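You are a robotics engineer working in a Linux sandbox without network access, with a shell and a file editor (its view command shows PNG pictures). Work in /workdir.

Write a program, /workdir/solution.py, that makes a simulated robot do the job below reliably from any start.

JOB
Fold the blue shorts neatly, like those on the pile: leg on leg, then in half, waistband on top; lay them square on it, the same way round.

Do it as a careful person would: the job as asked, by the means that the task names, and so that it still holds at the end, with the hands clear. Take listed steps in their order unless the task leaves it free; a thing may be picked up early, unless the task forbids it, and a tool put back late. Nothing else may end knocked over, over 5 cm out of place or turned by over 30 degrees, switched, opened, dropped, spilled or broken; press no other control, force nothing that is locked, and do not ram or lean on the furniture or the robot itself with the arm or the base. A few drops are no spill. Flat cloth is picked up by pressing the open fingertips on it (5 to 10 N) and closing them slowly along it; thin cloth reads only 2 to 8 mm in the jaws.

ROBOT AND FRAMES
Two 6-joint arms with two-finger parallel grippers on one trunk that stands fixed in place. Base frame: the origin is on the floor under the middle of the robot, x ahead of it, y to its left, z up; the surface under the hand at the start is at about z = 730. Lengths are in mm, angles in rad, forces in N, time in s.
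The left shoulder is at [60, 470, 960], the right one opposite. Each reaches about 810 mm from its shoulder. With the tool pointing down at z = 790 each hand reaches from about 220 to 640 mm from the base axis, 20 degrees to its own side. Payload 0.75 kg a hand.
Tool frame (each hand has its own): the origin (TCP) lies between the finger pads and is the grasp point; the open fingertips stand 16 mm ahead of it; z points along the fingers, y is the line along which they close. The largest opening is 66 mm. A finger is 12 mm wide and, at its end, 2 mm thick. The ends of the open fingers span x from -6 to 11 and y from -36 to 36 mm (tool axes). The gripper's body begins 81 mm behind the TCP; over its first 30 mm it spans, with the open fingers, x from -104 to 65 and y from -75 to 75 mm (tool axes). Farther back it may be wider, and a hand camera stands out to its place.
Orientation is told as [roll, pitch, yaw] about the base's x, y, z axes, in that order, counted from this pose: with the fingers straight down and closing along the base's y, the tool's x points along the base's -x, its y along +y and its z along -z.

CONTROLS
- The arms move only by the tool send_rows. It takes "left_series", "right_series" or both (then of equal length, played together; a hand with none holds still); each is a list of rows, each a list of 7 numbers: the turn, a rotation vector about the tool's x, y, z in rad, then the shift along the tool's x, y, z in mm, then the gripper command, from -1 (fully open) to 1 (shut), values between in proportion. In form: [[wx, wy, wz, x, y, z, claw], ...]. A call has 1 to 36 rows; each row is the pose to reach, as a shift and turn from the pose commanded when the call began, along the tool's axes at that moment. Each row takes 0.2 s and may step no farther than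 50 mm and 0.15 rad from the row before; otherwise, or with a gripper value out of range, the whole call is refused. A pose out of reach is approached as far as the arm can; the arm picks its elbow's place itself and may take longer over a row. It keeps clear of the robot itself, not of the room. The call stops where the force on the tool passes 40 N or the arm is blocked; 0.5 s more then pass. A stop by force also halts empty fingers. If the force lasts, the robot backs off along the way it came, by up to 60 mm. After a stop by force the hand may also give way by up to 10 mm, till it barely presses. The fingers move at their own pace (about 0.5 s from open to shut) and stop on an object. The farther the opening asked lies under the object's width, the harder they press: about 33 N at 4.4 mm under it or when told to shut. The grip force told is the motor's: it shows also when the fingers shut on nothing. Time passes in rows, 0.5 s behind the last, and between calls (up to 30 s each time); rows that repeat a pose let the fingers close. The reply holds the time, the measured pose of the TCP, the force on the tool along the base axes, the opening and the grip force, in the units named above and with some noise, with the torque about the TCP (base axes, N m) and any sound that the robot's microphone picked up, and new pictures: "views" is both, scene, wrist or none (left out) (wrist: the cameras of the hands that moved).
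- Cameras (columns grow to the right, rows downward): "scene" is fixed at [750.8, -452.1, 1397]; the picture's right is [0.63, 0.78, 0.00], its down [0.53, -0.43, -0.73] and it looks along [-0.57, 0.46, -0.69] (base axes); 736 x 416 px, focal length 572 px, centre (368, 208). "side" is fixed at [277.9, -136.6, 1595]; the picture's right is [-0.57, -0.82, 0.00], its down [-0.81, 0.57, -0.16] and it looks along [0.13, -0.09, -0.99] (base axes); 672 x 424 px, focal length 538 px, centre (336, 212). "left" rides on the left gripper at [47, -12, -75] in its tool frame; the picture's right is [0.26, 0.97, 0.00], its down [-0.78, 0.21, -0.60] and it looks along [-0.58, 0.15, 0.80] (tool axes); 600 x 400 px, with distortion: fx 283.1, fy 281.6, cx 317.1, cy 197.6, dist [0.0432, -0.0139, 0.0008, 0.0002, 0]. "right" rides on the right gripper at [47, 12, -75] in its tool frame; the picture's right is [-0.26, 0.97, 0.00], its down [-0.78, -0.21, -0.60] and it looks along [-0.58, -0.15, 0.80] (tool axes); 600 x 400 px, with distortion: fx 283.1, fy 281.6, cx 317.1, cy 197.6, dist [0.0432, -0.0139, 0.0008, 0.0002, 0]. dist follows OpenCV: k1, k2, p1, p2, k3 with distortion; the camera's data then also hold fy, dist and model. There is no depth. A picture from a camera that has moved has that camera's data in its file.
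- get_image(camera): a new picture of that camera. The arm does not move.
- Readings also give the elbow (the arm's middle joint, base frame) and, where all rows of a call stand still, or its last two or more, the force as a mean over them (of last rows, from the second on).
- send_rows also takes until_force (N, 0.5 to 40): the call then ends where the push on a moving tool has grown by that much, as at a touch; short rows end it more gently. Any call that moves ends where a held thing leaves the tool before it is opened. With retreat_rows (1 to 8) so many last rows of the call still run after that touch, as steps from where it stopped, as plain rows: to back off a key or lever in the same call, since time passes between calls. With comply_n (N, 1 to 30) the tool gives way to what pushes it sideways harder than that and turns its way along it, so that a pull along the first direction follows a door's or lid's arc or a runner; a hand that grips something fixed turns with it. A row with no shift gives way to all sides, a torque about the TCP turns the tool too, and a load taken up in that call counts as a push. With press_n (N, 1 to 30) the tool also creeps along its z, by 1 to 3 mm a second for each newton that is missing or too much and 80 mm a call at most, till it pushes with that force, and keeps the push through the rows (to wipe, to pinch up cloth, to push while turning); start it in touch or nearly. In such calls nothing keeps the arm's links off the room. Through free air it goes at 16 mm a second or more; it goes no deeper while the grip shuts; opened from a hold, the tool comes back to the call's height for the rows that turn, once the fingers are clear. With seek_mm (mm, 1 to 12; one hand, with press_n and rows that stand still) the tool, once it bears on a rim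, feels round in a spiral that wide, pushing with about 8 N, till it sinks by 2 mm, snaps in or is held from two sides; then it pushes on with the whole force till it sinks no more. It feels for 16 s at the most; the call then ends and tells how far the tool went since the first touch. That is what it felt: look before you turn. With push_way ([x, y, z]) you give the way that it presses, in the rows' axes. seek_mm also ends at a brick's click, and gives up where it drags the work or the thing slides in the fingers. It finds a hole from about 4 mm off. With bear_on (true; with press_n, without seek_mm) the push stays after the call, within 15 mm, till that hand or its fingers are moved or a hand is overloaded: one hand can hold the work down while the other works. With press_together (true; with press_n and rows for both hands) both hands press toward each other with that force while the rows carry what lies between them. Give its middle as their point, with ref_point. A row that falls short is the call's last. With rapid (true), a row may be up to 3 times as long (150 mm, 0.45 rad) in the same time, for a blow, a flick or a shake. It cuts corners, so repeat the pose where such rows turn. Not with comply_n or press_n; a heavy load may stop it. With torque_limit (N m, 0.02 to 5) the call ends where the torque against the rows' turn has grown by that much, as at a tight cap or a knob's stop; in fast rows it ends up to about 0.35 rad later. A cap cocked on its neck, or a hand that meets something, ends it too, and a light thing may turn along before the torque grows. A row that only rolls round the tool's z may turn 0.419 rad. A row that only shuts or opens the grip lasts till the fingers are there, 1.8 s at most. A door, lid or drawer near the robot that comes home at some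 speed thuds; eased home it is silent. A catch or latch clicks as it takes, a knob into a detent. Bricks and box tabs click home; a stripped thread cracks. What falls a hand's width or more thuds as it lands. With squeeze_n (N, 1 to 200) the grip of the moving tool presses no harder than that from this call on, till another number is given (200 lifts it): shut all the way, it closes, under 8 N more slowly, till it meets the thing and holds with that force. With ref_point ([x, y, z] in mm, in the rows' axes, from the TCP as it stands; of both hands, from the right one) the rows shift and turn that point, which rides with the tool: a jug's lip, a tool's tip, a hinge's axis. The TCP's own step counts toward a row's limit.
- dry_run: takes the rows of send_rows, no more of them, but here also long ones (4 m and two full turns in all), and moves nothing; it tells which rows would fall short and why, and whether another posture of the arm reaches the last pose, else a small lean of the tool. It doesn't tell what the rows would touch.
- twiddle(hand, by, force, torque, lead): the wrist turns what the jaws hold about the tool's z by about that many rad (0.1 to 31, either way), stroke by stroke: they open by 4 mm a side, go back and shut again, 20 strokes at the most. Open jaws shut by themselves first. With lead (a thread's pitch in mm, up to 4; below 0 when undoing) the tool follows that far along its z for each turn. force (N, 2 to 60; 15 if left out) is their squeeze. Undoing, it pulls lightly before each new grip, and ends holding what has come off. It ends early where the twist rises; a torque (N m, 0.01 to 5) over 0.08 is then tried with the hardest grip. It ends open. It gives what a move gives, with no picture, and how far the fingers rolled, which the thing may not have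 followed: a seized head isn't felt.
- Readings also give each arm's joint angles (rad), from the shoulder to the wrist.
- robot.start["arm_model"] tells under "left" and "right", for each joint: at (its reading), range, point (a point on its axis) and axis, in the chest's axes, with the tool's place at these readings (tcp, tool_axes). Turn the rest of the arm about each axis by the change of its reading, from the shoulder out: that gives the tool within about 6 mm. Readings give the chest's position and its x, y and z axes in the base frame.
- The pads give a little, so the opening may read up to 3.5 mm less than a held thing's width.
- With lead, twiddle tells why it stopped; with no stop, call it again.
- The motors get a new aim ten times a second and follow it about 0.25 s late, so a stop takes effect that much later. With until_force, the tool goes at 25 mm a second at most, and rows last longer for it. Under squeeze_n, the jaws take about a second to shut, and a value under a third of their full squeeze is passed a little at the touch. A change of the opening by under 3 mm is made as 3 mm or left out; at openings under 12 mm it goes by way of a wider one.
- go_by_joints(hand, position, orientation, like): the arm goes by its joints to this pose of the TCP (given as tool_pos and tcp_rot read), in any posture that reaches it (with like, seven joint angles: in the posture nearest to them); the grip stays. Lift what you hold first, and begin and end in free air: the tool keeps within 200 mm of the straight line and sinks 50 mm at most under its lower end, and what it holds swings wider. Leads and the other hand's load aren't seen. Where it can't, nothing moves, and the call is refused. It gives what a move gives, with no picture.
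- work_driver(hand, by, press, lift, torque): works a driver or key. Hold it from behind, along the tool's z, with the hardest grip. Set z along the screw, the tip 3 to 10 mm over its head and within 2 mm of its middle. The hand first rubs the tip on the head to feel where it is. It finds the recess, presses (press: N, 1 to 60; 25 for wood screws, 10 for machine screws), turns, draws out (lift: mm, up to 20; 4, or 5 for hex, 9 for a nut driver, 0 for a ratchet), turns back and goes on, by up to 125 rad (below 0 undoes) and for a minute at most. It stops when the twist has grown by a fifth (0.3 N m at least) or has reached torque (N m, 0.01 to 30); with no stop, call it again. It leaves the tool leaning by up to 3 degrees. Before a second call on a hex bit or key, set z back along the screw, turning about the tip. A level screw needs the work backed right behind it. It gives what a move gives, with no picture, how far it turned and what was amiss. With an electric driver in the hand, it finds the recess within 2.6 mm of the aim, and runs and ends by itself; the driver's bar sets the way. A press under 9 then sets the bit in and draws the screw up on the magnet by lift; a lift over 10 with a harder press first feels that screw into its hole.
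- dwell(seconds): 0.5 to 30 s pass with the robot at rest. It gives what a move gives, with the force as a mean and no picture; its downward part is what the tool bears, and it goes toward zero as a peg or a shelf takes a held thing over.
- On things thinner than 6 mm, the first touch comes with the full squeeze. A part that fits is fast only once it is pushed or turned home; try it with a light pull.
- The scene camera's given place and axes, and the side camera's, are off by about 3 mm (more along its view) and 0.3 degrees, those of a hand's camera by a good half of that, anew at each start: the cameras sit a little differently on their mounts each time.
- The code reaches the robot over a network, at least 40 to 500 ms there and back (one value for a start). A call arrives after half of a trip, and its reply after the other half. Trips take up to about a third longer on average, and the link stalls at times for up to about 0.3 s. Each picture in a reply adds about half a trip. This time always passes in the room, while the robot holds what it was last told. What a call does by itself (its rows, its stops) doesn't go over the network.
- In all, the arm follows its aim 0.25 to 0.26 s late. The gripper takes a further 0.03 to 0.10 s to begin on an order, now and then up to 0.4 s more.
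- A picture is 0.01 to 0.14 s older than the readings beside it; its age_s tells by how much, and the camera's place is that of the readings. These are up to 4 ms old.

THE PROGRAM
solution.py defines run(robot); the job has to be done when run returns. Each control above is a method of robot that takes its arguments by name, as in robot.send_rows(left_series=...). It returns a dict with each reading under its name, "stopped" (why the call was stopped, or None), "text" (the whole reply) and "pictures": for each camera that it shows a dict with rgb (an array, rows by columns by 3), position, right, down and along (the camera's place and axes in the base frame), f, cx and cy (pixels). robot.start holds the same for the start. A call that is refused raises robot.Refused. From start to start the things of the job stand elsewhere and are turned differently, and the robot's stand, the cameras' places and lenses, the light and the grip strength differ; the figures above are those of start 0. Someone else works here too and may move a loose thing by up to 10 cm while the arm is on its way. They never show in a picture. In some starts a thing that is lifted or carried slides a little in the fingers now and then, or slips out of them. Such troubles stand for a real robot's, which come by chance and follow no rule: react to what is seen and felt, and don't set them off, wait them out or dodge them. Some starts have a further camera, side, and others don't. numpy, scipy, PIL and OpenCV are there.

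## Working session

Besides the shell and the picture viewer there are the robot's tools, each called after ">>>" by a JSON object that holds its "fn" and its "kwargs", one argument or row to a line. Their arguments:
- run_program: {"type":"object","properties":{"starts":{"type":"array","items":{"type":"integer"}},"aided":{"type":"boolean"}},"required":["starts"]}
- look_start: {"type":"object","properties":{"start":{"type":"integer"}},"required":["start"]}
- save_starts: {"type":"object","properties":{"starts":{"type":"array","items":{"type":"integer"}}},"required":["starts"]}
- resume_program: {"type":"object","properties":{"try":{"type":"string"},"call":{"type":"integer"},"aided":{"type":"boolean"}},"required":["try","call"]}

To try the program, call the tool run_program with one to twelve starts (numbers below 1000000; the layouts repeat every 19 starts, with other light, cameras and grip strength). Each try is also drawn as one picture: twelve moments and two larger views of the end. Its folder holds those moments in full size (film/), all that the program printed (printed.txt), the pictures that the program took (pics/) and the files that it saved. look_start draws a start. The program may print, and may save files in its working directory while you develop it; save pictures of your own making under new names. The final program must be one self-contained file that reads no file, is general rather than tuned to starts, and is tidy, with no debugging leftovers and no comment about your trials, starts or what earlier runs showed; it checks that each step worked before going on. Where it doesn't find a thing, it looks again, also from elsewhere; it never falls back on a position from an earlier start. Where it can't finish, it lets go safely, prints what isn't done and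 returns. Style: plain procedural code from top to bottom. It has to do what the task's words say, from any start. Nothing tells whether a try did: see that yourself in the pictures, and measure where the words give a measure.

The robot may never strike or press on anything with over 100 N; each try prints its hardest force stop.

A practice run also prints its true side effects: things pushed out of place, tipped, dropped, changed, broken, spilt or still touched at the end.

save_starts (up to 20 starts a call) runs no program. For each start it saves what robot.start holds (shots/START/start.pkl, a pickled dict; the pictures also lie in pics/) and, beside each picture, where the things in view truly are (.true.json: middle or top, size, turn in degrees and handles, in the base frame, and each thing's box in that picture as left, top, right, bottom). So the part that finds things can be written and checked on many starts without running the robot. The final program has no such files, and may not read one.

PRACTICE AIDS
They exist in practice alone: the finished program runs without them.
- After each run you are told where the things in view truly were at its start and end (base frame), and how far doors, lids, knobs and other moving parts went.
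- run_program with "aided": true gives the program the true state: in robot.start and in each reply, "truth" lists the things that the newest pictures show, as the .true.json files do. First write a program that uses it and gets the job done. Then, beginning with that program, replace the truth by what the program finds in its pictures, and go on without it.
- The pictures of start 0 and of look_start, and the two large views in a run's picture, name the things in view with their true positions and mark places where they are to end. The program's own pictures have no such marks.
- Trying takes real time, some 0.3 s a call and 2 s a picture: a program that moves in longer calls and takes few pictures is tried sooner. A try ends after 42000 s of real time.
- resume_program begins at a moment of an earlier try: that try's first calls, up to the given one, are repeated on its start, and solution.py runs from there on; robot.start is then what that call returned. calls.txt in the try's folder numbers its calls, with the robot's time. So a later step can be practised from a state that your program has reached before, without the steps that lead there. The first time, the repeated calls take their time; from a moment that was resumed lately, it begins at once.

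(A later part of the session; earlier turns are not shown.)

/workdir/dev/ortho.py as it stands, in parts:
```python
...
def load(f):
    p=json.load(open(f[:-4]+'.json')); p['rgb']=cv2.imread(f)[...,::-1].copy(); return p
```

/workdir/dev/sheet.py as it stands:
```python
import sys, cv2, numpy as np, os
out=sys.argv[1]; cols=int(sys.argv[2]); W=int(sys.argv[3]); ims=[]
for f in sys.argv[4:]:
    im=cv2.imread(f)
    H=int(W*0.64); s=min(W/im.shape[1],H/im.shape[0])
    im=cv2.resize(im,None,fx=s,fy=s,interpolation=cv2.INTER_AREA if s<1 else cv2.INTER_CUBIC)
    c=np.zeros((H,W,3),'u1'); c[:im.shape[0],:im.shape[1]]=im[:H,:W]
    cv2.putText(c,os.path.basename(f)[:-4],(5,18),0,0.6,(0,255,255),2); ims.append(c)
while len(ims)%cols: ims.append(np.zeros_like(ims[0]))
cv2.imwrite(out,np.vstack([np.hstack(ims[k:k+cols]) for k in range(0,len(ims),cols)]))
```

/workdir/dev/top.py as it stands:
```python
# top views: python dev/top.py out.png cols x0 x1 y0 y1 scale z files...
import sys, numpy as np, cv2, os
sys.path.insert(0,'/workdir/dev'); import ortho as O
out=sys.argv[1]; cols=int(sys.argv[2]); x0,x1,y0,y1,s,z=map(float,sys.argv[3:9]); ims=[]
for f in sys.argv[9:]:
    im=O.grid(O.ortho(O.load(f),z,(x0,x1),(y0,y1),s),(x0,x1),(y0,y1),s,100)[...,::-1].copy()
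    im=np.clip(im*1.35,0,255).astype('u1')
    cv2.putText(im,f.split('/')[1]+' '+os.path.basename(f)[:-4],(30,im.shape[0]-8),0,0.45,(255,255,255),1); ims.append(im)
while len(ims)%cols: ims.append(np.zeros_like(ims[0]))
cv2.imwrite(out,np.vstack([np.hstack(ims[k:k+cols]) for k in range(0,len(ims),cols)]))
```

```bash
cd /workdir && sed -n 1,60p runs/021_start4/log.txt | cut -c1-260; python - <<'E'
import pickle, numpy as np
np.set_printoptions(suppress=True,precision=2,linewidth=200)
for k in list(range(19))+[100,105,110]:
    s=pickle.load(open(f'/workdir/shots/{k}/start.pkl','rb')); p=s['pictures']['scene']
    o=np.array(p['position']); a=np.array(p['along']); c=o+a*(730-o[2])/a[2]
    A=np.array([p['right'],p['down'],p['along']]); out=[]
    for q in [(250,-100,770),(530,-100,770),(530,-420,770),(250,-420,770),(700,-270,735),(600,200,735)]:
        v=A@(np.array(q)-o); u=v[:2]/v[2]*p['f']+[p['cx'],p['cy']]; out.append(int(0<u[0]<p['rgb'].shape[1] and 0<u[1]<p['rgb'].shape[0]))
    print(k,o.round(),c.round(),round(p['f']),p['rgb'].shape,out,list(s['pictures']))
E
```

```text
{'corner': (26, 8), 'corner_pace': 5, 'fetch_yaw': 0, 'fetch_lead': 0, 'grips': [(1.5707963267948966, 66, 20, 0, 11, 4), ('edge', 44, 9, 4, 9, 6), ('edge', 60, 12, 5, 10, 8)]}
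[1] hand_shots<survey t=1.7 real=12 | l [342 188 975] d=[ 2 -2 -5] tilt=0 roll=0.2 Fz=-0.1 w=66.1/0 | r [ 341 -189  974] d=[ 1  1 -6] tilt=1 roll=-0.5 Fz=1.3 w=66.1/0
      T blue shorts [[190, 357, 736], [190, -277, 736], [670, -158, 737], [669, 235, 740]] neck [670  40 732] top 748.0
      T folded red  [373.0, -480.0, 754.0] 2.0
      T folded grey [366.0, -481.0, 738.0] 0.0
[2] hand_shots<survey t=5.9 real=35 | l [557 230 982] d=[-3  0  2] tilt=17 roll=16.9 Fz=-3.1 w=66.1/0 | r [ 557 -231  983] d=[-3 -1  3] tilt=17 roll=-17.0 Fz=-2.6 w=66.1/0
[3] hand_shots<survey t=8.9 real=52 | l [ 433  251 1089] d=[  3   1 -11] tilt=1 roll=-0.8 Fz=-4.8 w=66.1/0 | r [ 432 -250 1090] d=[  2   0 -10] tilt=1 roll=1.0 Fz=-4.1 w=66.1/0
[4] hand_shots<survey t=11.8 real=68 | l [ 292  430 1099] d=[ 2  0 -1] tilt=11 roll=-5.4 Fz=2.6 w=66.1/0 | r [ 292 -430 1099] d=[ 2  0 -1] tilt=11 roll=5.6 Fz=3.6 w=66.1/0
survey [194.2  38.2  -0.2] 0.48788221573229995 pile [ 371.8 -479.8] 2.4171364737782617
KEEP surveyed after call 6
[7] hover<slide<turn_spread t=20.1 real=117 | l [601 149 755] d=[-3  7  1] tilt=14 roll=-0.8 Fz=1.4 w=50.9/0 | r [ 323 -146  754] d=[ 0 -1  0] tilt=1 roll=0.7 Fz=2.8 w=49.8/0
[8] settle<hover<slide<turn_spread t=21.4 real=124 | l [605 142 755] d=[0 0 1] tilt=15 roll=0.1 Fz=2.1 w=50.9/0 | r [ 323 -143  754] d=[0 2 0] tilt=0 roll=0.3 Fz=1.3 w=49.8/0
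[9] touch<slide<turn_spread t=23.4 real=203 | l [609 139 734] d=[ 4 -3 -4] tilt=15 roll=0.1 Fz=8.3 w=49.0/0 | r [ 323 -143  732] d=[ 1  2 -6] tilt=0 roll=0.5 Fz=10.5 w=49.8/0
      T blue shorts [[195, 357, 734], [191, -276, 736], [670, -159, 736], [672, 231, 740]] neck [671  37 732] top 748.0
[10] slide<turn_spread t=27.9 real=560 | l [671 286 734] d=[  7 -17  -4] tilt=16 roll=-1.1 Fz=6.9 w=48.6/0 | r [ 656 -100  737] d=[-6  7 -1] tilt=37 roll=0.8 Fz=3.5 w=49.8/0
      T blue shorts [[209, 231, 735], [668, -281, 732], [888, 68, 735], [669, 394, 740]] neck [778 234 732] top 764.0
[11] release<slide<turn_spread t=30.0 real=691 | l [661 299 785] d=[ -3  -4 -29] tilt=13 roll=0.7 Fz=-3.7 w=49.0/0 | r [ 652 -106  789] d=[-10   1 -28] tilt=35 roll=0.8 Fz=-3.7 w=49.8/0
      T blue shorts [[209, 229, 735], [668, -281, 733], [891, 81, 735], [662, 398, 740]] neck [775 242 732] top 764.0
[12] hand_shots<look<turn_spread t=33.0 real=719 | l [ 447  271 1009] d=[  7  -9 -11] tilt=6 roll=3.3 Fz=1.6 w=66.1/0 | r [ 438 -276 1011] d=[-2  4 -9] tilt=5 roll=-2.3 Fz=0.9 w=65.7/0
goal [442.4 -61.7  44. ]
SEEN turned (array([389.6, -40.8,  34.1]), 'corners', [[2.0, 325.0], [96.0, -355.0], [483.0, -180.0], [472.0, 210.0]])
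[15] hover<slide<turn_spread t=38.6 real=754 | l [369 242 755] d=[ 7 -6  1] tilt=1 roll=1.0 Fz=3.5 w=50.9/0 | r [535 -72 754] d=[-6  0  0] tilt=21 roll=7.7 Fz=2.5 w=49.8/0
[16] settle<hover<slide<turn_spread t=39.9 real=761 | l [362 247 751] d=[-1 -2 -3] tilt=0 roll=0.1 Fz=1.1 w=50.9/0 | r [543 -72 755] d=[1 1 1] tilt=21 roll=7.9 Fz=1.4 w=49.8/0
[17] touch<slide<turn_spread t=42.0 real=824 | l [364 247 732] d=[ 1 -2 -6] tilt=1 roll=0.7 Fz=15.0 w=48.3/1 | r [547 -70 738] d=[6 2 0] tilt=22 roll=8.2 Fz=9.3 w=49.8/0
      T blue shorts [[211, 231, 735], [667, -281, 734], [891, 81, 735], [662, 398, 740]] neck [775 242 732] top 765.0
[18] slide<turn_spread t=47.5 real=1112 | l [ 326 -149  737] d=[ 2  3 -1] tilt=26 roll=-1.3 Fz=3.8 w=48.3/0 | r [ 705 -157  738] d=[6 7 0] tilt=41 roll=0.8 Fz=5.1 w=49.8/0
      T blue shorts [[252, -269, 734], [899, -231, 732], [773, 197, 735], [379, 201, 740]] neck [574 200 732] top 770.0
[19] release<slide<turn_spread t=50.1 real=1208 | l [ 319 -141  786] d=[ -5  10 -31] tilt=23 roll=-1.5 Fz=-4.1 w=51.3/0 | r [ 698 -163  784] d=[ -1   1 -34] tilt=38 roll=0.7 Fz=-4.0 w=49.8/0
      T blue shorts [[252, -271, 733], [899, -231, 732], [773, 197, 735], [379, 201, 739]] neck [574 200 732] top 768.0
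[20] hand_shots<look<turn_spread t=53.6 real=1230 | l [ 434  278 1010] d=[ -6  -2 -10] tilt=4 roll=1.4 Fz=-5.0 w=66.1/0 | r [ 449 -280 1007] d=[  9   0 -13] tilt=4 roll=-1.8 Fz=0.8 w=64.6/0
goal [ 589.6 -277.8   93. ]
SEEN turned (array([ 573.5, -282.3,   88.9]), 'corners', [[5.0, 322.0], [58.0, -324.0], [483.0, -190.0], [479.0, 204.0]])
KEEP turned after call 22
[23] hover<grip_edges<fold_over t=58.4 real=1263 | l [389 179 761] d=[-1  0  5] tilt=3 roll=2.9 Fz=2.4 w=25.8/0 | r [ 277 -244  756] d=[13  4  0] tilt=4 roll=-3.5 Fz=2.4 w=25.8/0
edge right 2 [0.5 0.7 0.8]
edge left 12 [1.9 2.5 3.2]
[24] settle<grip_edges<fold_over t=60.1 real=1271 | l [388 180 758] d=[1 0 2] tilt=4 roll=3.7 Fz=2.3 w=25.8/0 | r [ 265 -249  752] d=[ 1  0 -4] tilt=3 roll=-3.2 Fz=0.5 w=25.8/0
[25] touch<grip_edges<fold_over t=62.2 real=1323 | l [389 179 732] d=[ 2  0 -6] tilt=4 roll=4.1 Fz=15.0 w=25.8/0 | r [ 266 -247  731] d=[ 2  1 -7] tilt=3 roll=-3.5 Fz=16.5 w=25.8/0
      T blue shorts [[253, -270, 733], [899, -231, 732], [773, 197, 735], [382, 200, 738]] neck [574 200 732] top 768.0
[26] shut<grip_edges<fold_over t=64.0 real=1400 | l [390 179 732] d=[ 3 -1 -6] tilt=4 roll=4.2 Fz=11.8 w=7.2/25 | r [ 265 -247  732] d=[ 1  1 -6] tilt=3 roll=-3.2 Fz=9.1 w=4.9/20
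      T blue shorts [[256, -267, 733], [899, -231, 732], [767, 200, 735], [381, 198, 741]] neck [569 201 732] top 767.0
KEEP gripped after call 26
[27] go<fold_over t=68.0 real=1621 | r [ 257 -261 1015] d=[-5 -4  3] tilt=1 roll=-0.3 Fz=-4.8 w=1.5/33 | l [311 179 910] d=[-7  0 -3] tilt=0 roll=-0.3 Fz=-2.3 w=6.5/24
      T blue shorts [[254, -284, 1016], [735, -214, 736], [575, 204, 735], [303, 198, 920]] neck [379 202 738] top 1017.0
SEEN lower half (array([ 376.5, -276.3,   89.4]), 'corners', [[-9.0, 122.0], [66.0, -358.0], [482.0, -194.0], [474.0, 78.0]])
POSE bottom [ 428.7 -274.2   96.9] rest [[11.0, -142.0], [23.0, 6.0], [-23.0, -6.0], [4.0, -129.0]]
[29] go<fold_over t=73.3 real=1865 | r [ 619 -230  862] d=[-8 -3  2] tilt=9 roll=-8.3 Fz=-1.3 w=1.5/33 | l [486 201 808] d=[-6  1 -2] tilt=1 roll=-0.5 Fz=0.3 w=6.5/24
      T blue shorts [[621, -252, 861], [734, -214, 736], [575, 205, 735], [476, 220, 817]] neck [379 203 732] top 863.0
SEEN lower half (array([ 424.9, -273.9,  100.3]), 'corners', [[-13.0, -197.0], [4.0, -315.0], [444.0, -233.0], [477.0, -138.0]])
POSE bottom [ 427.5 -273.    96.8] rest [[-2.0, -512.0], [23.0, 6.0], [-23.0, -6.0], [4.0, -303.0]]
[31] go<fold_over t=76.5 real=1999 | r [ 698 -214  753] d=[-5  1  8] tilt=31 roll=-28.4 Fz=2.4 w=1.5/34 | l [529 204 745] d=[-6  0 -1] tilt=1 roll=-0.5 Fz=2.3 w=6.5/23
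      T blue shorts [[700, -236, 750], [735, -214, 734], [576, 206, 735], [519, 224, 754]] neck [380 204 732] top 759.0
[32] settle<fold_over t=77.8 real=2050 | l [535 204 745] d=[ 0  0 -1] tilt=0 roll=0.0 Fz=1.8 w=6.5/24 | r [ 701 -215  746] d=[-2  0  1] tilt=32 roll=-29.2 Fz=2.9 w=1.5/32
      T blue shorts [[704, -235, 745], [736, -215, 732], [577, 206, 735], [524, 223, 754]] neck [380 204 732] top 754.0
[33] release<fold_over t=79.9 real=2124 | l [532 208 808] d=[ -3   4 -23] tilt=2 roll=-1.1 Fz=-2.7 w=30.4/0 | r [ 694 -221  797] d=[ -9  -6 -34] tilt=29 roll=-26.9 Fz=-2.7 w=30.0/0
      T blue shorts [[717, -229, 742], [734, -217, 733], [577, 206, 735], [535, 227, 744]] neck [380 204 732] top 753.0
[34] hand_shots<look<fold_over t=83.0 real=2143 | l [ 405  277 1014] d=[ 5 -3 -6] tilt=6 roll=2.8 Fz=1.9 w=66.1/0 | r [ 404 -284 1011] d=[ 4 -4 -9] tilt=5 roll=-3.5 Fz=1.6 w=66.1/0
SEEN halved (array([ 409.2, -272.9,   96.6]), 'corners', [[8.0, -311.0], [18.0, -329.0], [456.0, -222.0], [482.0, -182.0]])
KEEP halved after call 36
[37] hover<slide<turn_halved t=89.3 real=2172 | l [442 126 758] d=[3 3 1] tilt=0 roll=-0.1 Fz=2.5 w=49.0/0 | r [ 547 -169  753] d=[ 0 -8 -4] tilt=1 roll=0.7 Fz=2.4 w=50.9/0
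0 [ 751. -452. 1397.] [199.  -7. 730.] 572 (416, 736, 3) [1, 1, 0, 1, 0, 1] ['scene', 'right', 'left', 'side']
1 [-137.  412. 1332.] [ 611. -176.  730.] 572 (416, 736, 3) [1, 1, 1, 1, 1, 1] ['scene', 'right', 'left', 'side']
2 [ 352.  378. 1356.] [ 282. -341.  730.] 572 (416, 736, 3) [1, 1, 1, 1, 1, 0] ['scene', 'right', 'left', 'side']
3 [ 771.  174. 1332.] [ 146. -140.  730.] 572 (416, 736, 3) [1, 1, 1, 1, 0, 0] ['scene', 'right', 'left', 'side']
4 [ 638. -431. 1265.] [170. 242. 730.] 572 (416, 736, 3) [1, 0, 0, 0, 0, 1] ['scene', 'right', 'left', 'side']
5 [ 722.  103. 1446.] [ 240. -129.  730.] 572 (416, 736, 3) [1, 1, 1, 1, 0, 0] ['scene', 'right', 'left', 'side']
6 [ 778. -387. 1295.] [110.  49. 730.] 572 (416, 736, 3) [1, 1, 0, 1, 0, 1] ['scene', 'right', 'left', 'side']
7 [ 695. -376. 1366.] [167.  63. 730.] 572 (416, 736, 3) [1, 0, 0, 1, 0, 1] ['scene', 'right', 'left', 'side']
8 [ 710. -338. 1322.] [159. 121. 730.] 572 (416, 736, 3) [1, 0, 0, 0, 0, 1] ['scene', 'right', 'left', 'side']
9 [ 775.  738. 1471.] [ 157. -212.  730.] 572 (416, 736, 3) [1, 1, 1, 1, 1, 0] ['scene', 'right', 'left', 'side']
10 [ 736.   -8. 1445.] [172.  66. 730.] 572 (416, 736, 3) [1, 0, 0, 1, 0, 0] ['scene', 'right', 'left', 'side']
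11 [ 762.  205. 1343.] [ 168. -130.  730.] 572 (416, 736, 3) [1, 1, 1, 1, 0, 0] ['scene', 'right', 'left', 'side']
12 [ 801.  229. 1321.] [ 160. -171.  730.] 572 (416, 736, 3) [1, 1, 1, 1, 0, 0] ['scene', 'right', 'left', 'side']
13 [ 719.  279. 1246.] [ 138. -296.  730.] 572 (416, 736, 3) [1, 1, 1, 1, 1, 0] ['scene', 'right', 'left', 'side']
14 [ 766. -276. 1466.] [ 210. -143.  730.] 572 (416, 736, 3) [1, 1, 0, 1, 0, 1] ['scene', 'right', 'left', 'side']
15 [ 742. -590. 1233.] [ 85.  86. 730.] 572 (416, 736, 3) [1, 1, 0, 1, 0, 1] ['scene', 'right', 'left', 'side']
16 [ -54. -292. 1426.] [601.  24. 730.] 572 (416, 736, 3) [1, 1, 1, 0, 1, 1] ['scene', 'right', 'left', 'side']
17 [ 771.  202. 1363.] [134.  19. 730.] 572 (416, 736, 3) [1, 1, 0, 1, 0, 0] ['scene', 'right', 'left', 'side']
18 [ 746.  330. 1248.] [ 185. -206.  730.] 572 (416, 736, 3) [1, 1, 1, 1, 1, 0] ['scene', 'right', 'left', 'side']
100 [ 601. -466. 1320.] [167. 227. 730.] 572 (416, 736, 3) [1, 0, 0, 0, 0, 1] ['scene', 'right', 'left', 'side']
105 [ 771.   19. 1380.] [151.  59. 730.] 572 (416, 736, 3) [1, 0, 0, 1, 0, 0] ['scene', 'right', 'left', 'side']
110 [ 691. -432. 1353.] [181.  48. 730.] 572 (416, 736, 3) [1, 1, 0, 1, 0, 1] ['scene', 'right', 'left', 'side']
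```

```bash
cd /workdir && ls runs/021_start4/pics | grep side.png | tr '\n' ' '; ls runs/021_start8/pics | grep side.png | tr '\n' ' '; A=($(ls runs/021_start4/pics/*_side.png)); B=($(ls runs/021_start8/pics/*_side.png)); C=($(ls runs/021_start3/pics/*_side.png)); python dev/top.py pics/s.png 4 150 930 -380 450 0.47 734 ${A[2]} ${A[3]} ${A[6]} ${A[7]} ${B[2]} ${B[3]} ${B[6]} ${B[7]} ${C[2]} ${C[3]} ${C[6]} ${C[7]}
```

```text
000_side.png 008_side.png 019_side.png 030_side.png 037_side.png 039_side.png 046_side.png 056_side.png 059_side.png 000_side.png 008_side.png 019_side.png 031_side.png 045_side.png 047_side.png 055_side.png 067_side.png 070_side.png 
```

View /workdir/pics/s.png

```text
read_image /workdir/pics/s.png failed: ret.returncode=1, ret.stderr=b'convert: the picture is 7064x4980 pixels; each side may be at most 4096\n'
```

```bash
cd /workdir && A=($(ls runs/021_start4/pics/*_side.png)); B=($(ls runs/021_start8/pics/*_side.png)); C=($(ls runs/021_start3/pics/*_side.png)); python dev/top.py pics/s.png 4 150 930 -380 450 2.0 734 ${A[2]} ${A[3]} ${A[5]} ${A[6]} ${B[2]} ${B[3]} ${B[5]} ${B[6]} ${C[2]} ${C[3]} ${C[5]} ${C[6]}
```

```text
(no output)
```

View /workdir/pics/s.png

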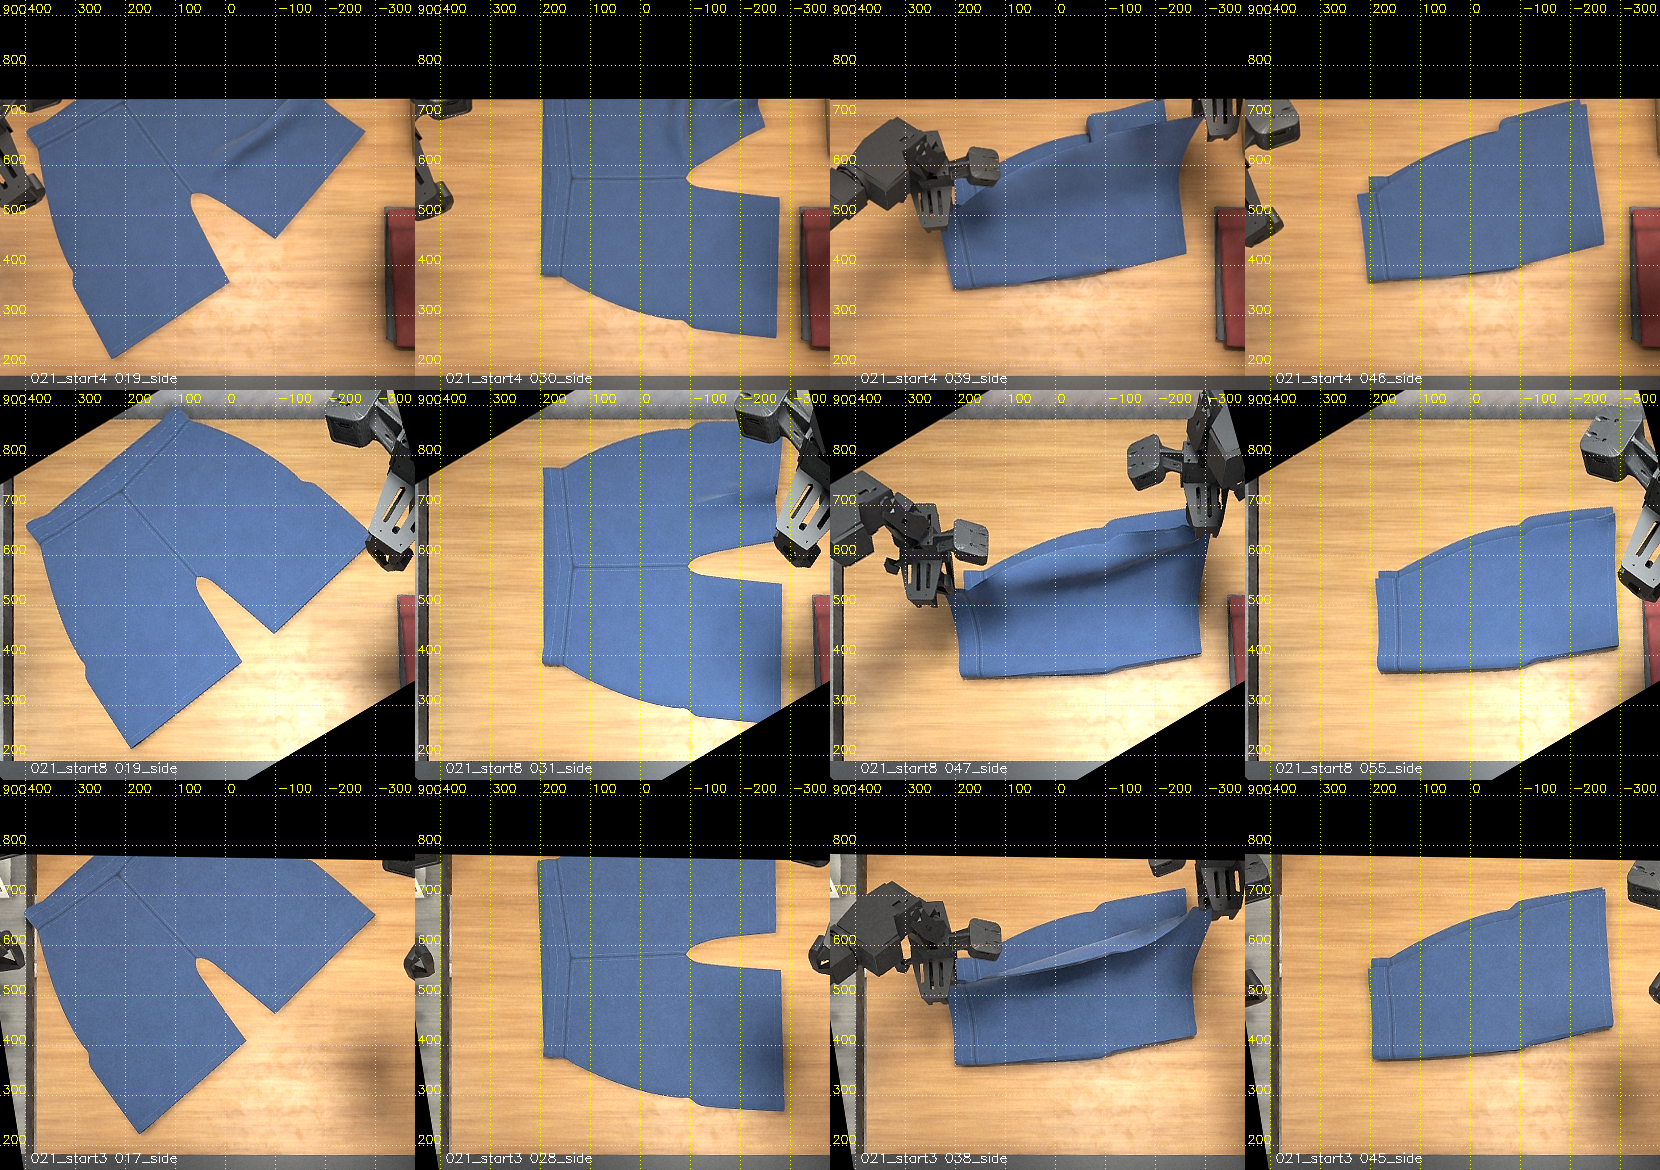

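```bash
cd /workdir && ls runs | tr '\n' ' '; grep -l "STOP=" runs/*/log.txt runs/*/printed.txt 2>/dev/null; grep -h "STOP=" runs/0{09,12}*/log.txt runs/0{09,12}*/printed.txt 2>/dev/null| cut -c1-350; sed -n 50,64p runs/021_start8/calls.txt | cut -c1-200; cat runs/021_start8/printed.txt | head
```

```text
002_start13 003_start4 004_start1 004_start4 004_start8 005_start1 005_start3 005_start4 005_start8 006_start0 006_start12 006_start4 006_start8 007_start12 007_start15 007_start4 007_start8 009_start0 009_start15 009_start3 009_start4 010_start0 010_start1 010_start12 010_start15 010_start3 010_start4 011_start4 012_start0 012_start1 012_start15 012_start3 012_start4 012_start8 013_start0 013_start1 013_start12 013_start15 013_start2 013_start3 013_start4 013_start5 013_start6 013_start7 013_start8 013_start9 014_start0 014_start14 014_start15 014_start3 014_start4 014_start8 015_start0 015_start14 015_start15 015_start3 015_start4 015_start8 016_start0 016_start14 016_start15 016_start3 016_start4 016_start8 017_start0 017_start15 017_start16 017_start2 018_start0 019_start4 020_start0 021_start0 021_start14 021_start15 021_start3 021_start4 021_start8 runs/009_start4/log.txt
runs/012_start8/log.txt
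runs/016_start0/log.txt
runs/021_start4/log.txt
runs/021_start8/log.txt
[48] play t=103.2 real=1308 STOP=stopped in row 1 (right hand): the force on the tool passed its limit at 48 N (the readings are from after the stop); the commanded pose is now the measured one | r [428 -77 731] d=[ 1 -4 -8] tilt=23 roll=1.7 Fz=0.5 w=33.4/0
[66] play t=106.5 real=7619 STOP=stopped in row 1 (right hand): the force on the tool passed its limit at 54 N (the readings are from after the stop); the commanded pose is now the measured one | r [ 330 -126  734] d=[ 2  4 -8] tilt=7 roll=-6.8 Fz=-0.5 w=53.2/0
50 97.0 s send_rows
51 99.4 s send_rows
52 102.2 s send_rows
53 102.5 s get_image
54 102.8 s get_image
55 106.2 s send_rows
56 106.5 s get_image
57 106.7 s get_image
58 109.4 s send_rows
59 110.5 s send_rows
60 111.6 s send_rows
61 113.5 s send_rows
```

```bash
cd /workdir && for d in runs/01[2-9]* runs/02*; do f=$d/log.txt; [ -f $f ] && echo "$d $(grep 'T folded red' $f | awk '{print $4,$5,$7}' | uniq | tr '\n' '|' | cut -c1-200)"; done; grep -il "slid\|slip\|left the tool" runs/*/log.txt | head -50 | xargs grep -h "TEXT" | cut -c1-160 | sort | uniq -c | sort -rn | head -20
```

```text
runs/012_start0 
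runs/012_start1 
runs/012_start15 
runs/012_start3 
runs/012_start4 
runs/012_start8 
runs/013_start0 
runs/013_start1 
runs/013_start12 
runs/013_start15 
runs/013_start2 
runs/013_start3 
runs/013_start4 
runs/013_start5 
runs/013_start6 
runs/013_start7 
runs/013_start8 
runs/013_start9 
runs/014_start0 
runs/014_start14 
runs/014_start15 
runs/014_start3 
runs/014_start4 
runs/014_start8 
runs/015_start0 
runs/015_start14 
runs/015_start15 
runs/015_start3 
runs/015_start4 
runs/015_start8 
runs/016_start0 
runs/016_start14 
runs/016_start15 
runs/016_start3 
runs/016_start4 
runs/016_start8 
runs/017_start0 
runs/017_start15 
runs/017_start16 
runs/017_start2 
runs/018_start0 [492.0, -614.0, 4.0|
runs/019_start4 [373.0, -480.0, 2.0|
runs/020_start0 [492.0, -614.0, 4.0|
runs/021_start0 [492.0, -614.0, 4.0|
runs/021_start14 [451.0, -621.0, -8.0|
runs/021_start15 [398.0, -656.0, -1.0|
runs/021_start3 [404.0, -567.0, -1.0|[408.0, -267.0, 1.0|[406.0, -268.0, 3.0|[414.0, -567.0, 2.0|
runs/021_start4 [373.0, -480.0, 2.0|
runs/021_start8 [382.0, -509.0, 4.0|
      4     TEXT right hand out of reach, approached as far as the arm can: row 1 (row 1: the arm would meet the robot's body; short by 0.0 mm and 0.0 rad)
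      1     TEXT right hand out of reach, approached as far as the arm can: row 8 (row 8: the arm would meet the robot's body; short by 9.0 mm and 0.0 rad)
      1     TEXT right hand out of reach, approached as far as the arm can: row 7 (row 7: joint 6 at its end (1 is at the shoulder); short by 10.0 mm and 0.035 rad)
      1     TEXT right hand out of reach, approached as far as the arm can: row 5 (row 5: the arm would meet the robot's body; short by 0.0 mm and 0.0 rad)
      1     TEXT right hand out of reach, approached as far as the arm can: row 14 (row 14: the arm would meet the robot's body; short by 25.0 mm and 0.035 rad)
      1     TEXT right hand out of reach, approached as far as the arm can: row 14 (row 14: joint 2 at its end (1 is at the shoulder); short by 15.0 mm and 0.017 rad)
      1     TEXT right hand out of reach, approached as far as the arm can: row 13 (row 13: the arm would meet the robot's body; short by 15.0 mm and 0.0 rad)
      1     TEXT right hand out of reach, approached as far as the arm can: row 12 (row 12: joint 6 at its end (1 is at the shoulder); short by 22.0 mm and 0.035 rad)
      1     TEXT right hand out of reach, approached as far as the arm can: row 1 (row 1: the arm would meet the robot's body; short by 6.0 mm and 0.0 rad)
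      1     TEXT right hand out of reach, approached as far as the arm can: row 1 (row 1: the arm would meet the robot's body; short by 36.0 mm and 0.0 rad)
      1     TEXT right hand out of reach, approached as far as the arm can: row 1 (row 1: the arm would meet the robot's body; short by 3.0 mm and 0.0 rad)
      1     TEXT right hand out of reach, approached as far as the arm can: row 1 (row 1: the arm would meet the robot's body; short by 11.0 mm and 0.0 rad)
      1     TEXT right hand out of reach, approached as far as the arm can: row 1 (row 1: joint 2 at its end (1 is at the shoulder); short by 38.0 mm and 0.0 rad)
      1     TEXT left hand out of reach, approached as far as the arm can: row 5 (row 5: joint 2 at its end (1 is at the shoulder); short by 5.0 mm and 0.0 rad)
      1     TEXT left hand out of reach, approached as far as the arm can: row 35 (row 35: the arm is stretched; short by 5.0 mm and 0.017 rad)
      1     TEXT left hand out of reach, approached as far as the arm can: row 29 (row 29: the arm would meet the robot's body; short by 26.0 mm and 0.07 rad)
      1     TEXT left hand out of reach, approached as far as the arm can: row 20 (row 20: the arm can't take that pose from this posture; short by 13.0 mm and 0.052 ra
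      1     TEXT left hand out of reach, approached as far as the arm can: row 2 (row 2: the arm can't take that pose from this posture; short by 11.0 mm and 0.052 rad)
      1     TEXT left hand out of reach, approached as far as the arm can: row 12 (row 12: joint 5 at its end (1 is at the shoulder); short by 14.0 mm and 0.035 rad)
      1     TEXT left hand out of reach, approached as far as the arm can: row 11 (row 11: joint 2 at its end (1 is at the shoulder); short by 21.0 mm and 0.035 rad) | 
```

```bash
cd /workdir && grep -B3 "STOP=" runs/009_start4/log.txt runs/012_start8/log.txt runs/016_start0/log.txt | cut -c1-420; for k in 17 18 19 20; do for d in runs/0${k}*; do echo $d; tail -n 3 $d/log.txt | cut -c1-300; done; done; sed -n 1,200p runs/021_start8/log.txt | grep -v "^ *T fol" | sed -n 8,75p | cut -c1-250
```

```text
runs/009_start4/log.txt-      TEXT right hand out of reach, approached as far as the arm can: row 8 (row 8: the arm is stretched; short by 14.0 mm and 0.035 rad)
runs/009_start4/log.txt-[46] play t=100.1 real=1295 | r [427 -71 742] d=[0 2 3] tilt=22 roll=3.0 Fz=1.6 w=66.1/0
runs/009_start4/log.txt-[47] play t=101.8 real=1303 | r [427 -72 731] d=[ 0  1 -8] tilt=23 roll=2.4 Fz=22.3 w=66.1/0
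runs/009_start4/log.txt:[48] play t=103.2 real=1308 STOP=stopped in row 1 (right hand): the force on the tool passed its limit at 48 N (the readings are from after the stop); the commanded pose is now the measured one | r [428 -77 731] d=[ 1 -4 -8] tilt=23 roll=1.7 Fz=0.5 w=33.4/0
--
runs/012_start8/log.txt-      T [[273, 109, 732], [577, -15, 735], [552, 12, 747], [559, 30, 770]] neck [507 -33 742] top 783.0
runs/012_start8/log.txt-[65] play t=105.5 real=7574 | r [ 330 -128  734] d=[ 2  2 -8] tilt=7 roll=-6.6 Fz=28.2 w=58.9/7
runs/012_start8/log.txt-      T [[273, 109, 732], [577, -15, 735], [552, 11, 747], [559, 28, 770]] neck [507 -33 742] top 782.0
runs/012_start8/log.txt:[66] play t=106.5 real=7619 STOP=stopped in row 1 (right hand): the force on the tool passed its limit at 54 N (the readings are from after the stop); the commanded pose is now the measured one | r [ 330 -126  734] d=[ 2  4 -8] tilt=7 roll=-6.8 Fz=-0.5 w=53.2/0
--
runs/016_start0/log.txt-[58] play t=116.5 real=2475 | l [406  90 732] d=[ 4  3 -7] tilt=0 roll=0.1 Fz=10.6 w=0.0/26 | r [ 544 -111  730] d=[ 2  1 -9] tilt=12 roll=-5.6 Fz=10.3 w=1.4/32
runs/016_start0/log.txt-      T [[388, -230, 750], [404, -272, 733], [716, 96, 734], [724, 106, 751]] neck [603 246 745] top 764.0
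runs/016_start0/log.txt-span 249.70934532293188
runs/016_start0/log.txt:[59] play t=118.6 real=2633 STOP=stopped in row 4 (left hand): the held thing left the tool; the commanded pose is now the measured one | l [400  94 797] d=[-199   -2 -253] tilt=2 roll=-0.1 Fz=2.5 w=0.0/26 | r [ 544 -111  793] d=[ -74   41 -257] tilt=5 roll=-4.9 Fz=1.2 w=1.4/32
runs/017_start0
[-5.1, 7.2, 9.7]
[15] play t=30.9 real=202 | r [ 486 -637  817] d=[ -2  -1 -20] tilt=2 roll=1.7 Fz=-3.0 w=65.9/0
[16] play t=34.6 real=228 | r [ 409 -575 1068] d=[  5  -8 -12] tilt=1 roll=-0.3 Fz=-3.9 w=65.9/0
runs/017_start15
[5.6, -10.4, -0.9]
[14] play t=31.8 real=201 | r [ 373 -763  806] d=[ -5   2 -17] tilt=2 roll=2.1 Fz=-5.1 w=66.0/0
[15] play t=35.4 real=223 | r [ 321 -600 1072] d=[ 1 -6 -8] tilt=2 roll=-0.1 Fz=-4.5 w=66.0/0
runs/017_start16
[-6.1, 7.9, 10.1]
[15] play t=25.8 real=171 | r [ 411 -678  822] d=[ -3   5 -18] tilt=2 roll=1.7 Fz=-3.9 w=66.0/0
[16] play t=29.2 real=189 | r [ 339 -606 1068] d=[  1   2 -12] tilt=2 roll=1.5 Fz=-4.5 w=66.0/0
runs/017_start2
[5.1, -8.0, -2.0]
[14] play t=27.9 real=188 | r [ 365 -751  808] d=[ -5   2 -15] tilt=2 roll=1.7 Fz=-4.4 w=65.9/0
[15] play t=31.3 real=208 | r [ 321 -586 1073] d=[ 1 -3 -7] tilt=2 roll=0.3 Fz=-3.8 w=65.9/0
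runs/018_start0
      TEXT left hand out of reach, approached as far as the arm can: row 1 (row 1: joint 2 at its end (1 is at the shoulder); short by 24.0 mm and 0.105 rad)
FAILED a move ended early: out of reach
wall 1798562804.937096
runs/019_start4
      TEXT left hand out of reach, approached as far as the arm can: row 1 (row 1: joint 2 at its end (1 is at the shoulder); short by 28.0 mm and 0.122 rad)
FAILED a move ended early: out of reach
wall 1798563030.8230484
runs/020_start0
down02
[8]  t=21.8 real=129 | r [ 250 -398  785] d=[5 2 0] tilt=4 roll=0.3 Fz=-0.9 w=65.9/0 | l [ 237 -147  787] d=[ 5 -2  2] tilt=14 roll=-13.4 Fz=1.0 w=65.9/0
wall 1798563317.9659972
KEEP surveyed after call 6
[7] hover<slide<turn_spread t=17.3 real=96 | l [605 114 760] d=[ 4 18  6] tilt=20 roll=1.2 Fz=1.8 w=49.7/0 | r [ 319 -199  756] d=[-3 -6  2] tilt=1 roll=-0.7 Fz=1.2 w=51.0/0
[8] settle<hover<slide<turn_spread t=18.3 real=103 | l [603  98 753] d=[ 2  3 -1] tilt=22 roll=0.3 Fz=2.0 w=49.7/0 | r [ 322 -194  753] d=[ 0 -1 -1] tilt=0 roll=-0.3 Fz=1.9 w=51.0/0
[9] settle<hover<slide<turn_spread t=19.4 real=109 | l [602  95 754] d=[ 1 -1  0] tilt=22 roll=0.3 Fz=2.3 w=49.7/0 | r [ 323 -193  753] d=[ 1  0 -1] tilt=0 roll=0.1 Fz=0.7 w=51.0/0
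[10] touch<slide<turn_spread t=21.8 real=235 | l [607  89 739] d=[ 6 -6  1] tilt=23 roll=0.0 Fz=8.0 w=49.7/0 | r [ 325 -190  733] d=[ 4  4 -5] tilt=1 roll=0.9 Fz=13.1 w=49.4/0
      T blue shorts [[199, 308, 734], [192, -324, 733], [670, -211, 736], [676, 178, 740]] neck [673 -16 732] top 748.0
[11] slide<turn_spread t=25.9 real=569 | l [664 283 739] d=[  0 -19   1] tilt=14 roll=-1.5 Fz=8.2 w=49.1/0 | r [ 660 -109  739] d=[-2 -1  1] tilt=38 roll=-0.3 Fz=2.1 w=49.7/0
      T blue shorts [[212, 191, 735], [637, -301, 733], [899, 82, 735], [659, 392, 740]] neck [780 240 732] top 748.0
[12] release<slide<turn_spread t=27.7 real=681 | l [654 297 791] d=[-11  -6 -28] tilt=11 roll=-0.2 Fz=-3.7 w=49.7/0 | r [ 655 -112  795] d=[ -7  -5 -24] tilt=37 roll=-0.4 Fz=-3.0 w=49.7/0
      T blue shorts [[212, 190, 734], [637, -302, 733], [899, 94, 735], [652, 396, 740]] neck [777 249 732] top 748.0
[13] hand_shots<look<turn_spread t=30.4 real=701 | l [ 439  272 1007] d=[ -1  -8 -13] tilt=5 roll=2.0 Fz=0.1 w=63.7/0 | r [ 440 -278 1013] d=[ 0  2 -7] tilt=5 roll=-2.1 Fz=0.2 w=63.7/0
goal [442.4 -61.7  44. ]
SEEN turned (array([419.6, -63.6,  40.7]), 'corners', [[8.0, 328.0], [9.0, -323.0], [466.0, -193.0], [476.0, 197.0]])
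[16] hover<slide<turn_spread t=35.0 real=734 | l [363 212 755] d=[ 4 -9  1] tilt=1 roll=0.8 Fz=2.8 w=51.6/0 | r [573 -80 751] d=[-2 -3 -3] tilt=30 roll=9.2 Fz=2.0 w=51.6/0
[17] settle<hover<slide<turn_spread t=36.0 real=741 | l [358 218 752] d=[-1 -3 -2] tilt=0 roll=-0.2 Fz=1.0 w=51.6/0 | r [576 -78 753] d=[ 1 -1 -1] tilt=31 roll=9.7 Fz=2.1 w=51.6/0
[18] settle<hover<slide<turn_spread t=37.3 real=750 | l [357 223 749] d=[-2  2 -5] tilt=1 roll=-0.6 Fz=0.6 w=51.6/0 | r [576 -78 753] d=[ 1  0 -1] tilt=31 roll=10.0 Fz=1.0 w=51.6/0
[19] touch<slide<turn_spread t=39.2 real=814 | l [361 221 733] d=[ 1  0 -5] tilt=1 roll=0.6 Fz=11.9 w=48.9/1 | r [580 -74 742] d=[4 3 4] tilt=32 roll=10.5 Fz=8.5 w=51.6/0
      T blue shorts [[214, 191, 735], [635, -301, 734], [899, 94, 735], [652, 396, 740]] neck [777 249 732] top 748.0
[20] slide<turn_spread t=43.3 real=1045 | l [ 335 -148  736] d=[11  5 -2] tilt=27 roll=0.6 Fz=6.4 w=48.9/0 | r [ 708 -160  739] d=[9 5 1] tilt=42 roll=-0.4 Fz=4.2 w=48.6/0
      T blue shorts [[263, -278, 734], [866, -288, 732], [777, 195, 735], [382, 195, 740]] neck [578 197 732] top 767.0
[21] release<slide<turn_spread t=45.2 real=1127 | l [ 328 -140  782] d=[  4  13 -34] tilt=24 roll=0.4 Fz=-3.5 w=48.6/0 | r [ 701 -165  787] d=[  1   1 -32] tilt=40 roll=-0.4 Fz=-3.6 w=48.6/0
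      T blue shorts [[262, -280, 733], [872, -287, 732], [776, 195, 735], [382, 195, 739]] neck [578 196 732] top 764.0
[22] hand_shots<look<turn_spread t=48.4 real=1148 | l [ 430  278 1007] d=[-10  -2 -13] tilt=4 roll=1.1 Fz=-4.0 w=64.8/0 | r [ 448 -272 1008] d=[  8   8 -12] tilt=6 roll=-2.8 Fz=1.5 w=64.5/0
goal [ 589.6 -279.7   93. ]
SEEN turned (array([ 582.8, -281.8,   90.3]), 'corners', [[4.0, 321.0], [-7.0, -289.0], [476.0, -196.0], [478.0, 198.0]])
KEEP turned after call 24
[25] hover<grip_edges<fold_over t=52.3 real=1177 | l [386 177 760] d=[0 2 4] tilt=3 roll=2.5 Fz=2.5 w=35.9/0 | r [ 283 -250  755] d=[12  6 -1] tilt=4 roll=-3.6 Fz=3.0 w=35.6/0
edge right 25 [-0.5  0.7  1.6]
edge left 62 [1.1 2.1 2.5]
[26] settle<grip_edges<fold_over t=53.6 real=1186 | l [385 176 757] d=[0 1 1] tilt=3 roll=2.5 Fz=2.2 w=35.9/0 | r [ 272 -257  751] d=[ 1 -1 -5] tilt=2 roll=-2.2 Fz=-2.6 w=35.6/0
[27] touch<grip_edges<fold_over t=55.5 real=1244 | l [386 176 732] d=[ 2  1 -6] tilt=3 roll=2.9 Fz=12.5 w=35.6/0 | r [ 273 -255  732] d=[ 3  1 -6] tilt=3 roll=-2.9 Fz=18.9 w=35.4/0
      T blue shorts [[264, -277, 733], [872, -287, 732], [776, 195, 735], [386, 194, 739]] neck [578 196 732] top 764.0
[28] shut<grip_edges<fold_over t=56.8 real=1295 | l [388 174 733] d=[ 3 -1 -5] tilt=3 roll=2.9 Fz=11.7 w=7.3/33 | r [ 273 -253  732] d=[ 2  2 -6] tilt=3 roll=-2.9 Fz=7.5 w=0.0/24
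      T blue shorts [[264, -274, 731], [880, -282, 732], [765, 197, 735], [384, 191, 742]] neck [567 196 732] top 755.0
[29] release<fold_over t=58.4 real=1350 | r [ 267 -260  764] d=[-4 -4 -3] tilt=2 roll=-1.6 Fz=-3.7 w=40.0/0
      T blue shorts [[261, -279, 732], [880, -282, 732], [765, 197, 735], [384, 190, 742]] neck [567 196 732] top 755.0
[30] hover<grip_edges<fold_over t=60.0 real=1396 | r [ 277 -258  763] d=[-2 -2  7] tilt=2 roll=-2.4 Fz=2.4 w=40.0/0
edge right 23 [-4.2 -3.1  1.3]
[31] settle<grip_edges<fold_over t=61.2 real=1431 | r [ 278 -258  757] d=[-3 -3  1] tilt=2 roll=-1.5 Fz=3.3 w=40.0/0
[32] settle<grip_edges<fold_over t=62.2 real=1470 | r [ 283 -255  756] d=[1 1 0] tilt=2 roll=-2.4 Fz=2.9 w=40.0/0
[33] touch<grip_edges<fold_over t=64.1 real=1549 | r [ 285 -254  732] d=[ 3  2 -6] tilt=3 roll=-2.6 Fz=17.7 w=40.0/0
[34] shut<grip_edges<fold_over t=65.2 real=1613 | r [ 287 -252  732] d=[ 5  3 -6] tilt=3 roll=-2.9 Fz=9.5 w=4.1/33
      T blue shorts [[281, -272, 733], [880, -282, 732], [764, 196, 736], [384, 190, 742]] neck [566 194 732] top 754.0
KEEP gripped after call 34
[35] go<fold_over t=68.5 real=1738 | r [ 265 -251 1003] d=[-4  7  2] tilt=1 roll=-0.1 Fz=-3.7 w=2.7/33 | l [310 179 906] d=[-7 -1 -3] tilt=1 roll=-0.6 Fz=-1.5 w=6.5/33
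      T blue shorts [[260, -272, 1005], [698, -278, 734], [572, 183, 735], [309, 197, 916]] neck [376 189 734] top 1021.0
SEEN lower half (array([ 376.6, -295.6,   90.7]), 'corners', [[25.0, 116.0], [14.0, -322.0], [476.0, -201.0], [493.0, 62.0]])
POSE bottom [ 383.3 -293.1   91.3] rest [[24.0, -194.0], [8.0, 2.0], [-8.0, -2.0], [12.0, -133.0]]
[37] go<fold_over t=72.6 real=1876 | r [ 571 -262  856] d=[-3  4  3] tilt=0 roll=0.1 Fz=-1.0 w=2.7/33 | l [485 172 809] d=[-6 -1  1] tilt=1 roll=-0.6 Fz=-0.1 w=6.8/33
      T blue shorts [[566, -284, 857], [698, -278, 733], [570, 184, 736], [482, 188, 816]] neck [373 186 732] top 873.0
SEEN lower half (array([ 382.4, -289.8,   92.5]), 'corners', [[-2.0, -184.0], [-2.0, -316.0], [465.0, -208.0], [473.0, -120.0]])
POSE bottom [ 383.2 -293.4   91.5] rest [[5.0, -500.0], [7.0, 2.0], [-7.0, -2.0], [-1.0, -308.0]]
[39] go<fold_over t=75.2 real=1987 | r [ 652 -255  753] d=[3 7 8] tilt=12 roll=-11.0 Fz=2.4 w=2.7/33 | l [525 173 746] d=[-6  1  1] tilt=1 roll=-0.9 Fz=2.8 w=6.8/33
      T blue shorts [[648, -277, 752], [700, -279, 732], [569, 184, 736], [522, 188, 753]] neck [372 181 732] top 769.0
[40] settle<fold_over t=76.2 real=2038 | l [531 171 746] d=[1 0 1] tilt=0 roll=0.2 Fz=1.2 w=6.8/33 | r [ 645 -259  737] d=[-4  2 -8] tilt=11 roll=-10.3 Fz=3.5 w=2.7/33
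      T blue shorts [[641, -282, 737], [700, -283, 732], [570, 184, 736], [528, 187, 753]] neck [372 181 733] top 768.0
[41] settle<fold_over t=77.3 real=2083 | l [532 171 746] d=[1 0 1] tilt=0 roll=0.2 Fz=1.2 w=6.8/33 | r [ 646 -260  739] d=[-3  1 -6] tilt=11 roll=-10.3 Fz=1.6 w=2.7/33
      T blue shorts [[641, -283, 739], [700, -285, 732], [570, 184, 736], [528, 187, 753]] neck [372 181 733] top 769.0
[42] release<fold_over t=79.6 real=2158 | l [560 177 803] d=[ -5   5 -26] tilt=2 roll=-1.8 Fz=-3.1 w=30.0/0 | r [ 680 -272  802] d=[ -4 -11 -28] tilt=16 roll=-15.5 Fz=-3.6 w=29.7/0
      T blue shorts [[670, -286, 754], [700, -284, 732], [569, 184, 735], [546, 185, 749]] neck [372 180 733] top 754.0
[43] hand_shots<look<fold_over t=82.2 real=2168 | l [ 403  274 1011] d=[ 3 -6 -9] tilt=5 roll=2.3 Fz=1.8 w=65.9/0 | r [ 403 -288 1018] d=[ 3 -8 -2] tilt=5 roll=-3.0 Fz=1.1 w=65.9/0
SEEN halved (array([ 382.1, -296.7,   92.2]), 'corners', [[-0.0, -288.0], [0.0, -318.0], [473.0, -205.0], [475.0, -183.0]])
KEEP halved after call 45
[46] hover<slide<turn_halved t=87.4 real=2205 | l [448  99 755] d=[ 6  3 -2] tilt=1 roll=0.1 Fz=1.6 w=50.0/0 | r [ 534 -206  761] d=[  6 -10   4] tilt=0 roll=-0.1 Fz=2.3 w=51.0/0
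[47] settle<hover<slide<turn_halved t=88.5 real=2213 | l [441  98 749] d=[-1  3 -8] tilt=1 roll=0.7 Fz=-0.4 w=50.0/0 | r [ 528 -200  757] d=[ 0 -4  0] tilt=0 roll=0.4 Fz=1.1 w=51.0/0
[48] settle<hover<slide<turn_halved t=89.5 real=2220 | l [439  97 748] d=[-3  1 -9] tilt=1 roll=0.7 Fz=-2.5 w=50.0/0 | r [ 528 -196  757] d=[-1  0  0] tilt=0 roll=-0.0 Fz=2.1 w=51.0/0
[49] touch<slide<turn_halved t=92.0 real=2305 | l [444  93 735] d=[ 2 -3 -6] tilt=1 roll=-1.3 Fz=8.1 w=50.2/0 | r [ 530 -193  734] d=[ 2  3 -7] tilt=1 roll=-0.6 Fz=8.2 w=48.3/2
      T blue shorts [[669, -286, 754], [701, -284, 732], [569, 184, 735], [546, 185, 749]] neck [372 179 735] top 756.0
```

```bash
cd /workdir && R=runs/021_start3/pics; python dev/sheet.py pics/s.png 4 420 $R/035_left.png $R/035_right.png $R/037_left.png $R/037_right.png $R/034_left.png $R/034_right.png $R/076_left.png $R/076_right.png $R/077_left.png $R/077_right.png $R/079_left.png $R/079_right.png $R/083_left.png $R/083_right.png $R/079_scene.png $R/083_scene.png
```

```text
(no output)
```

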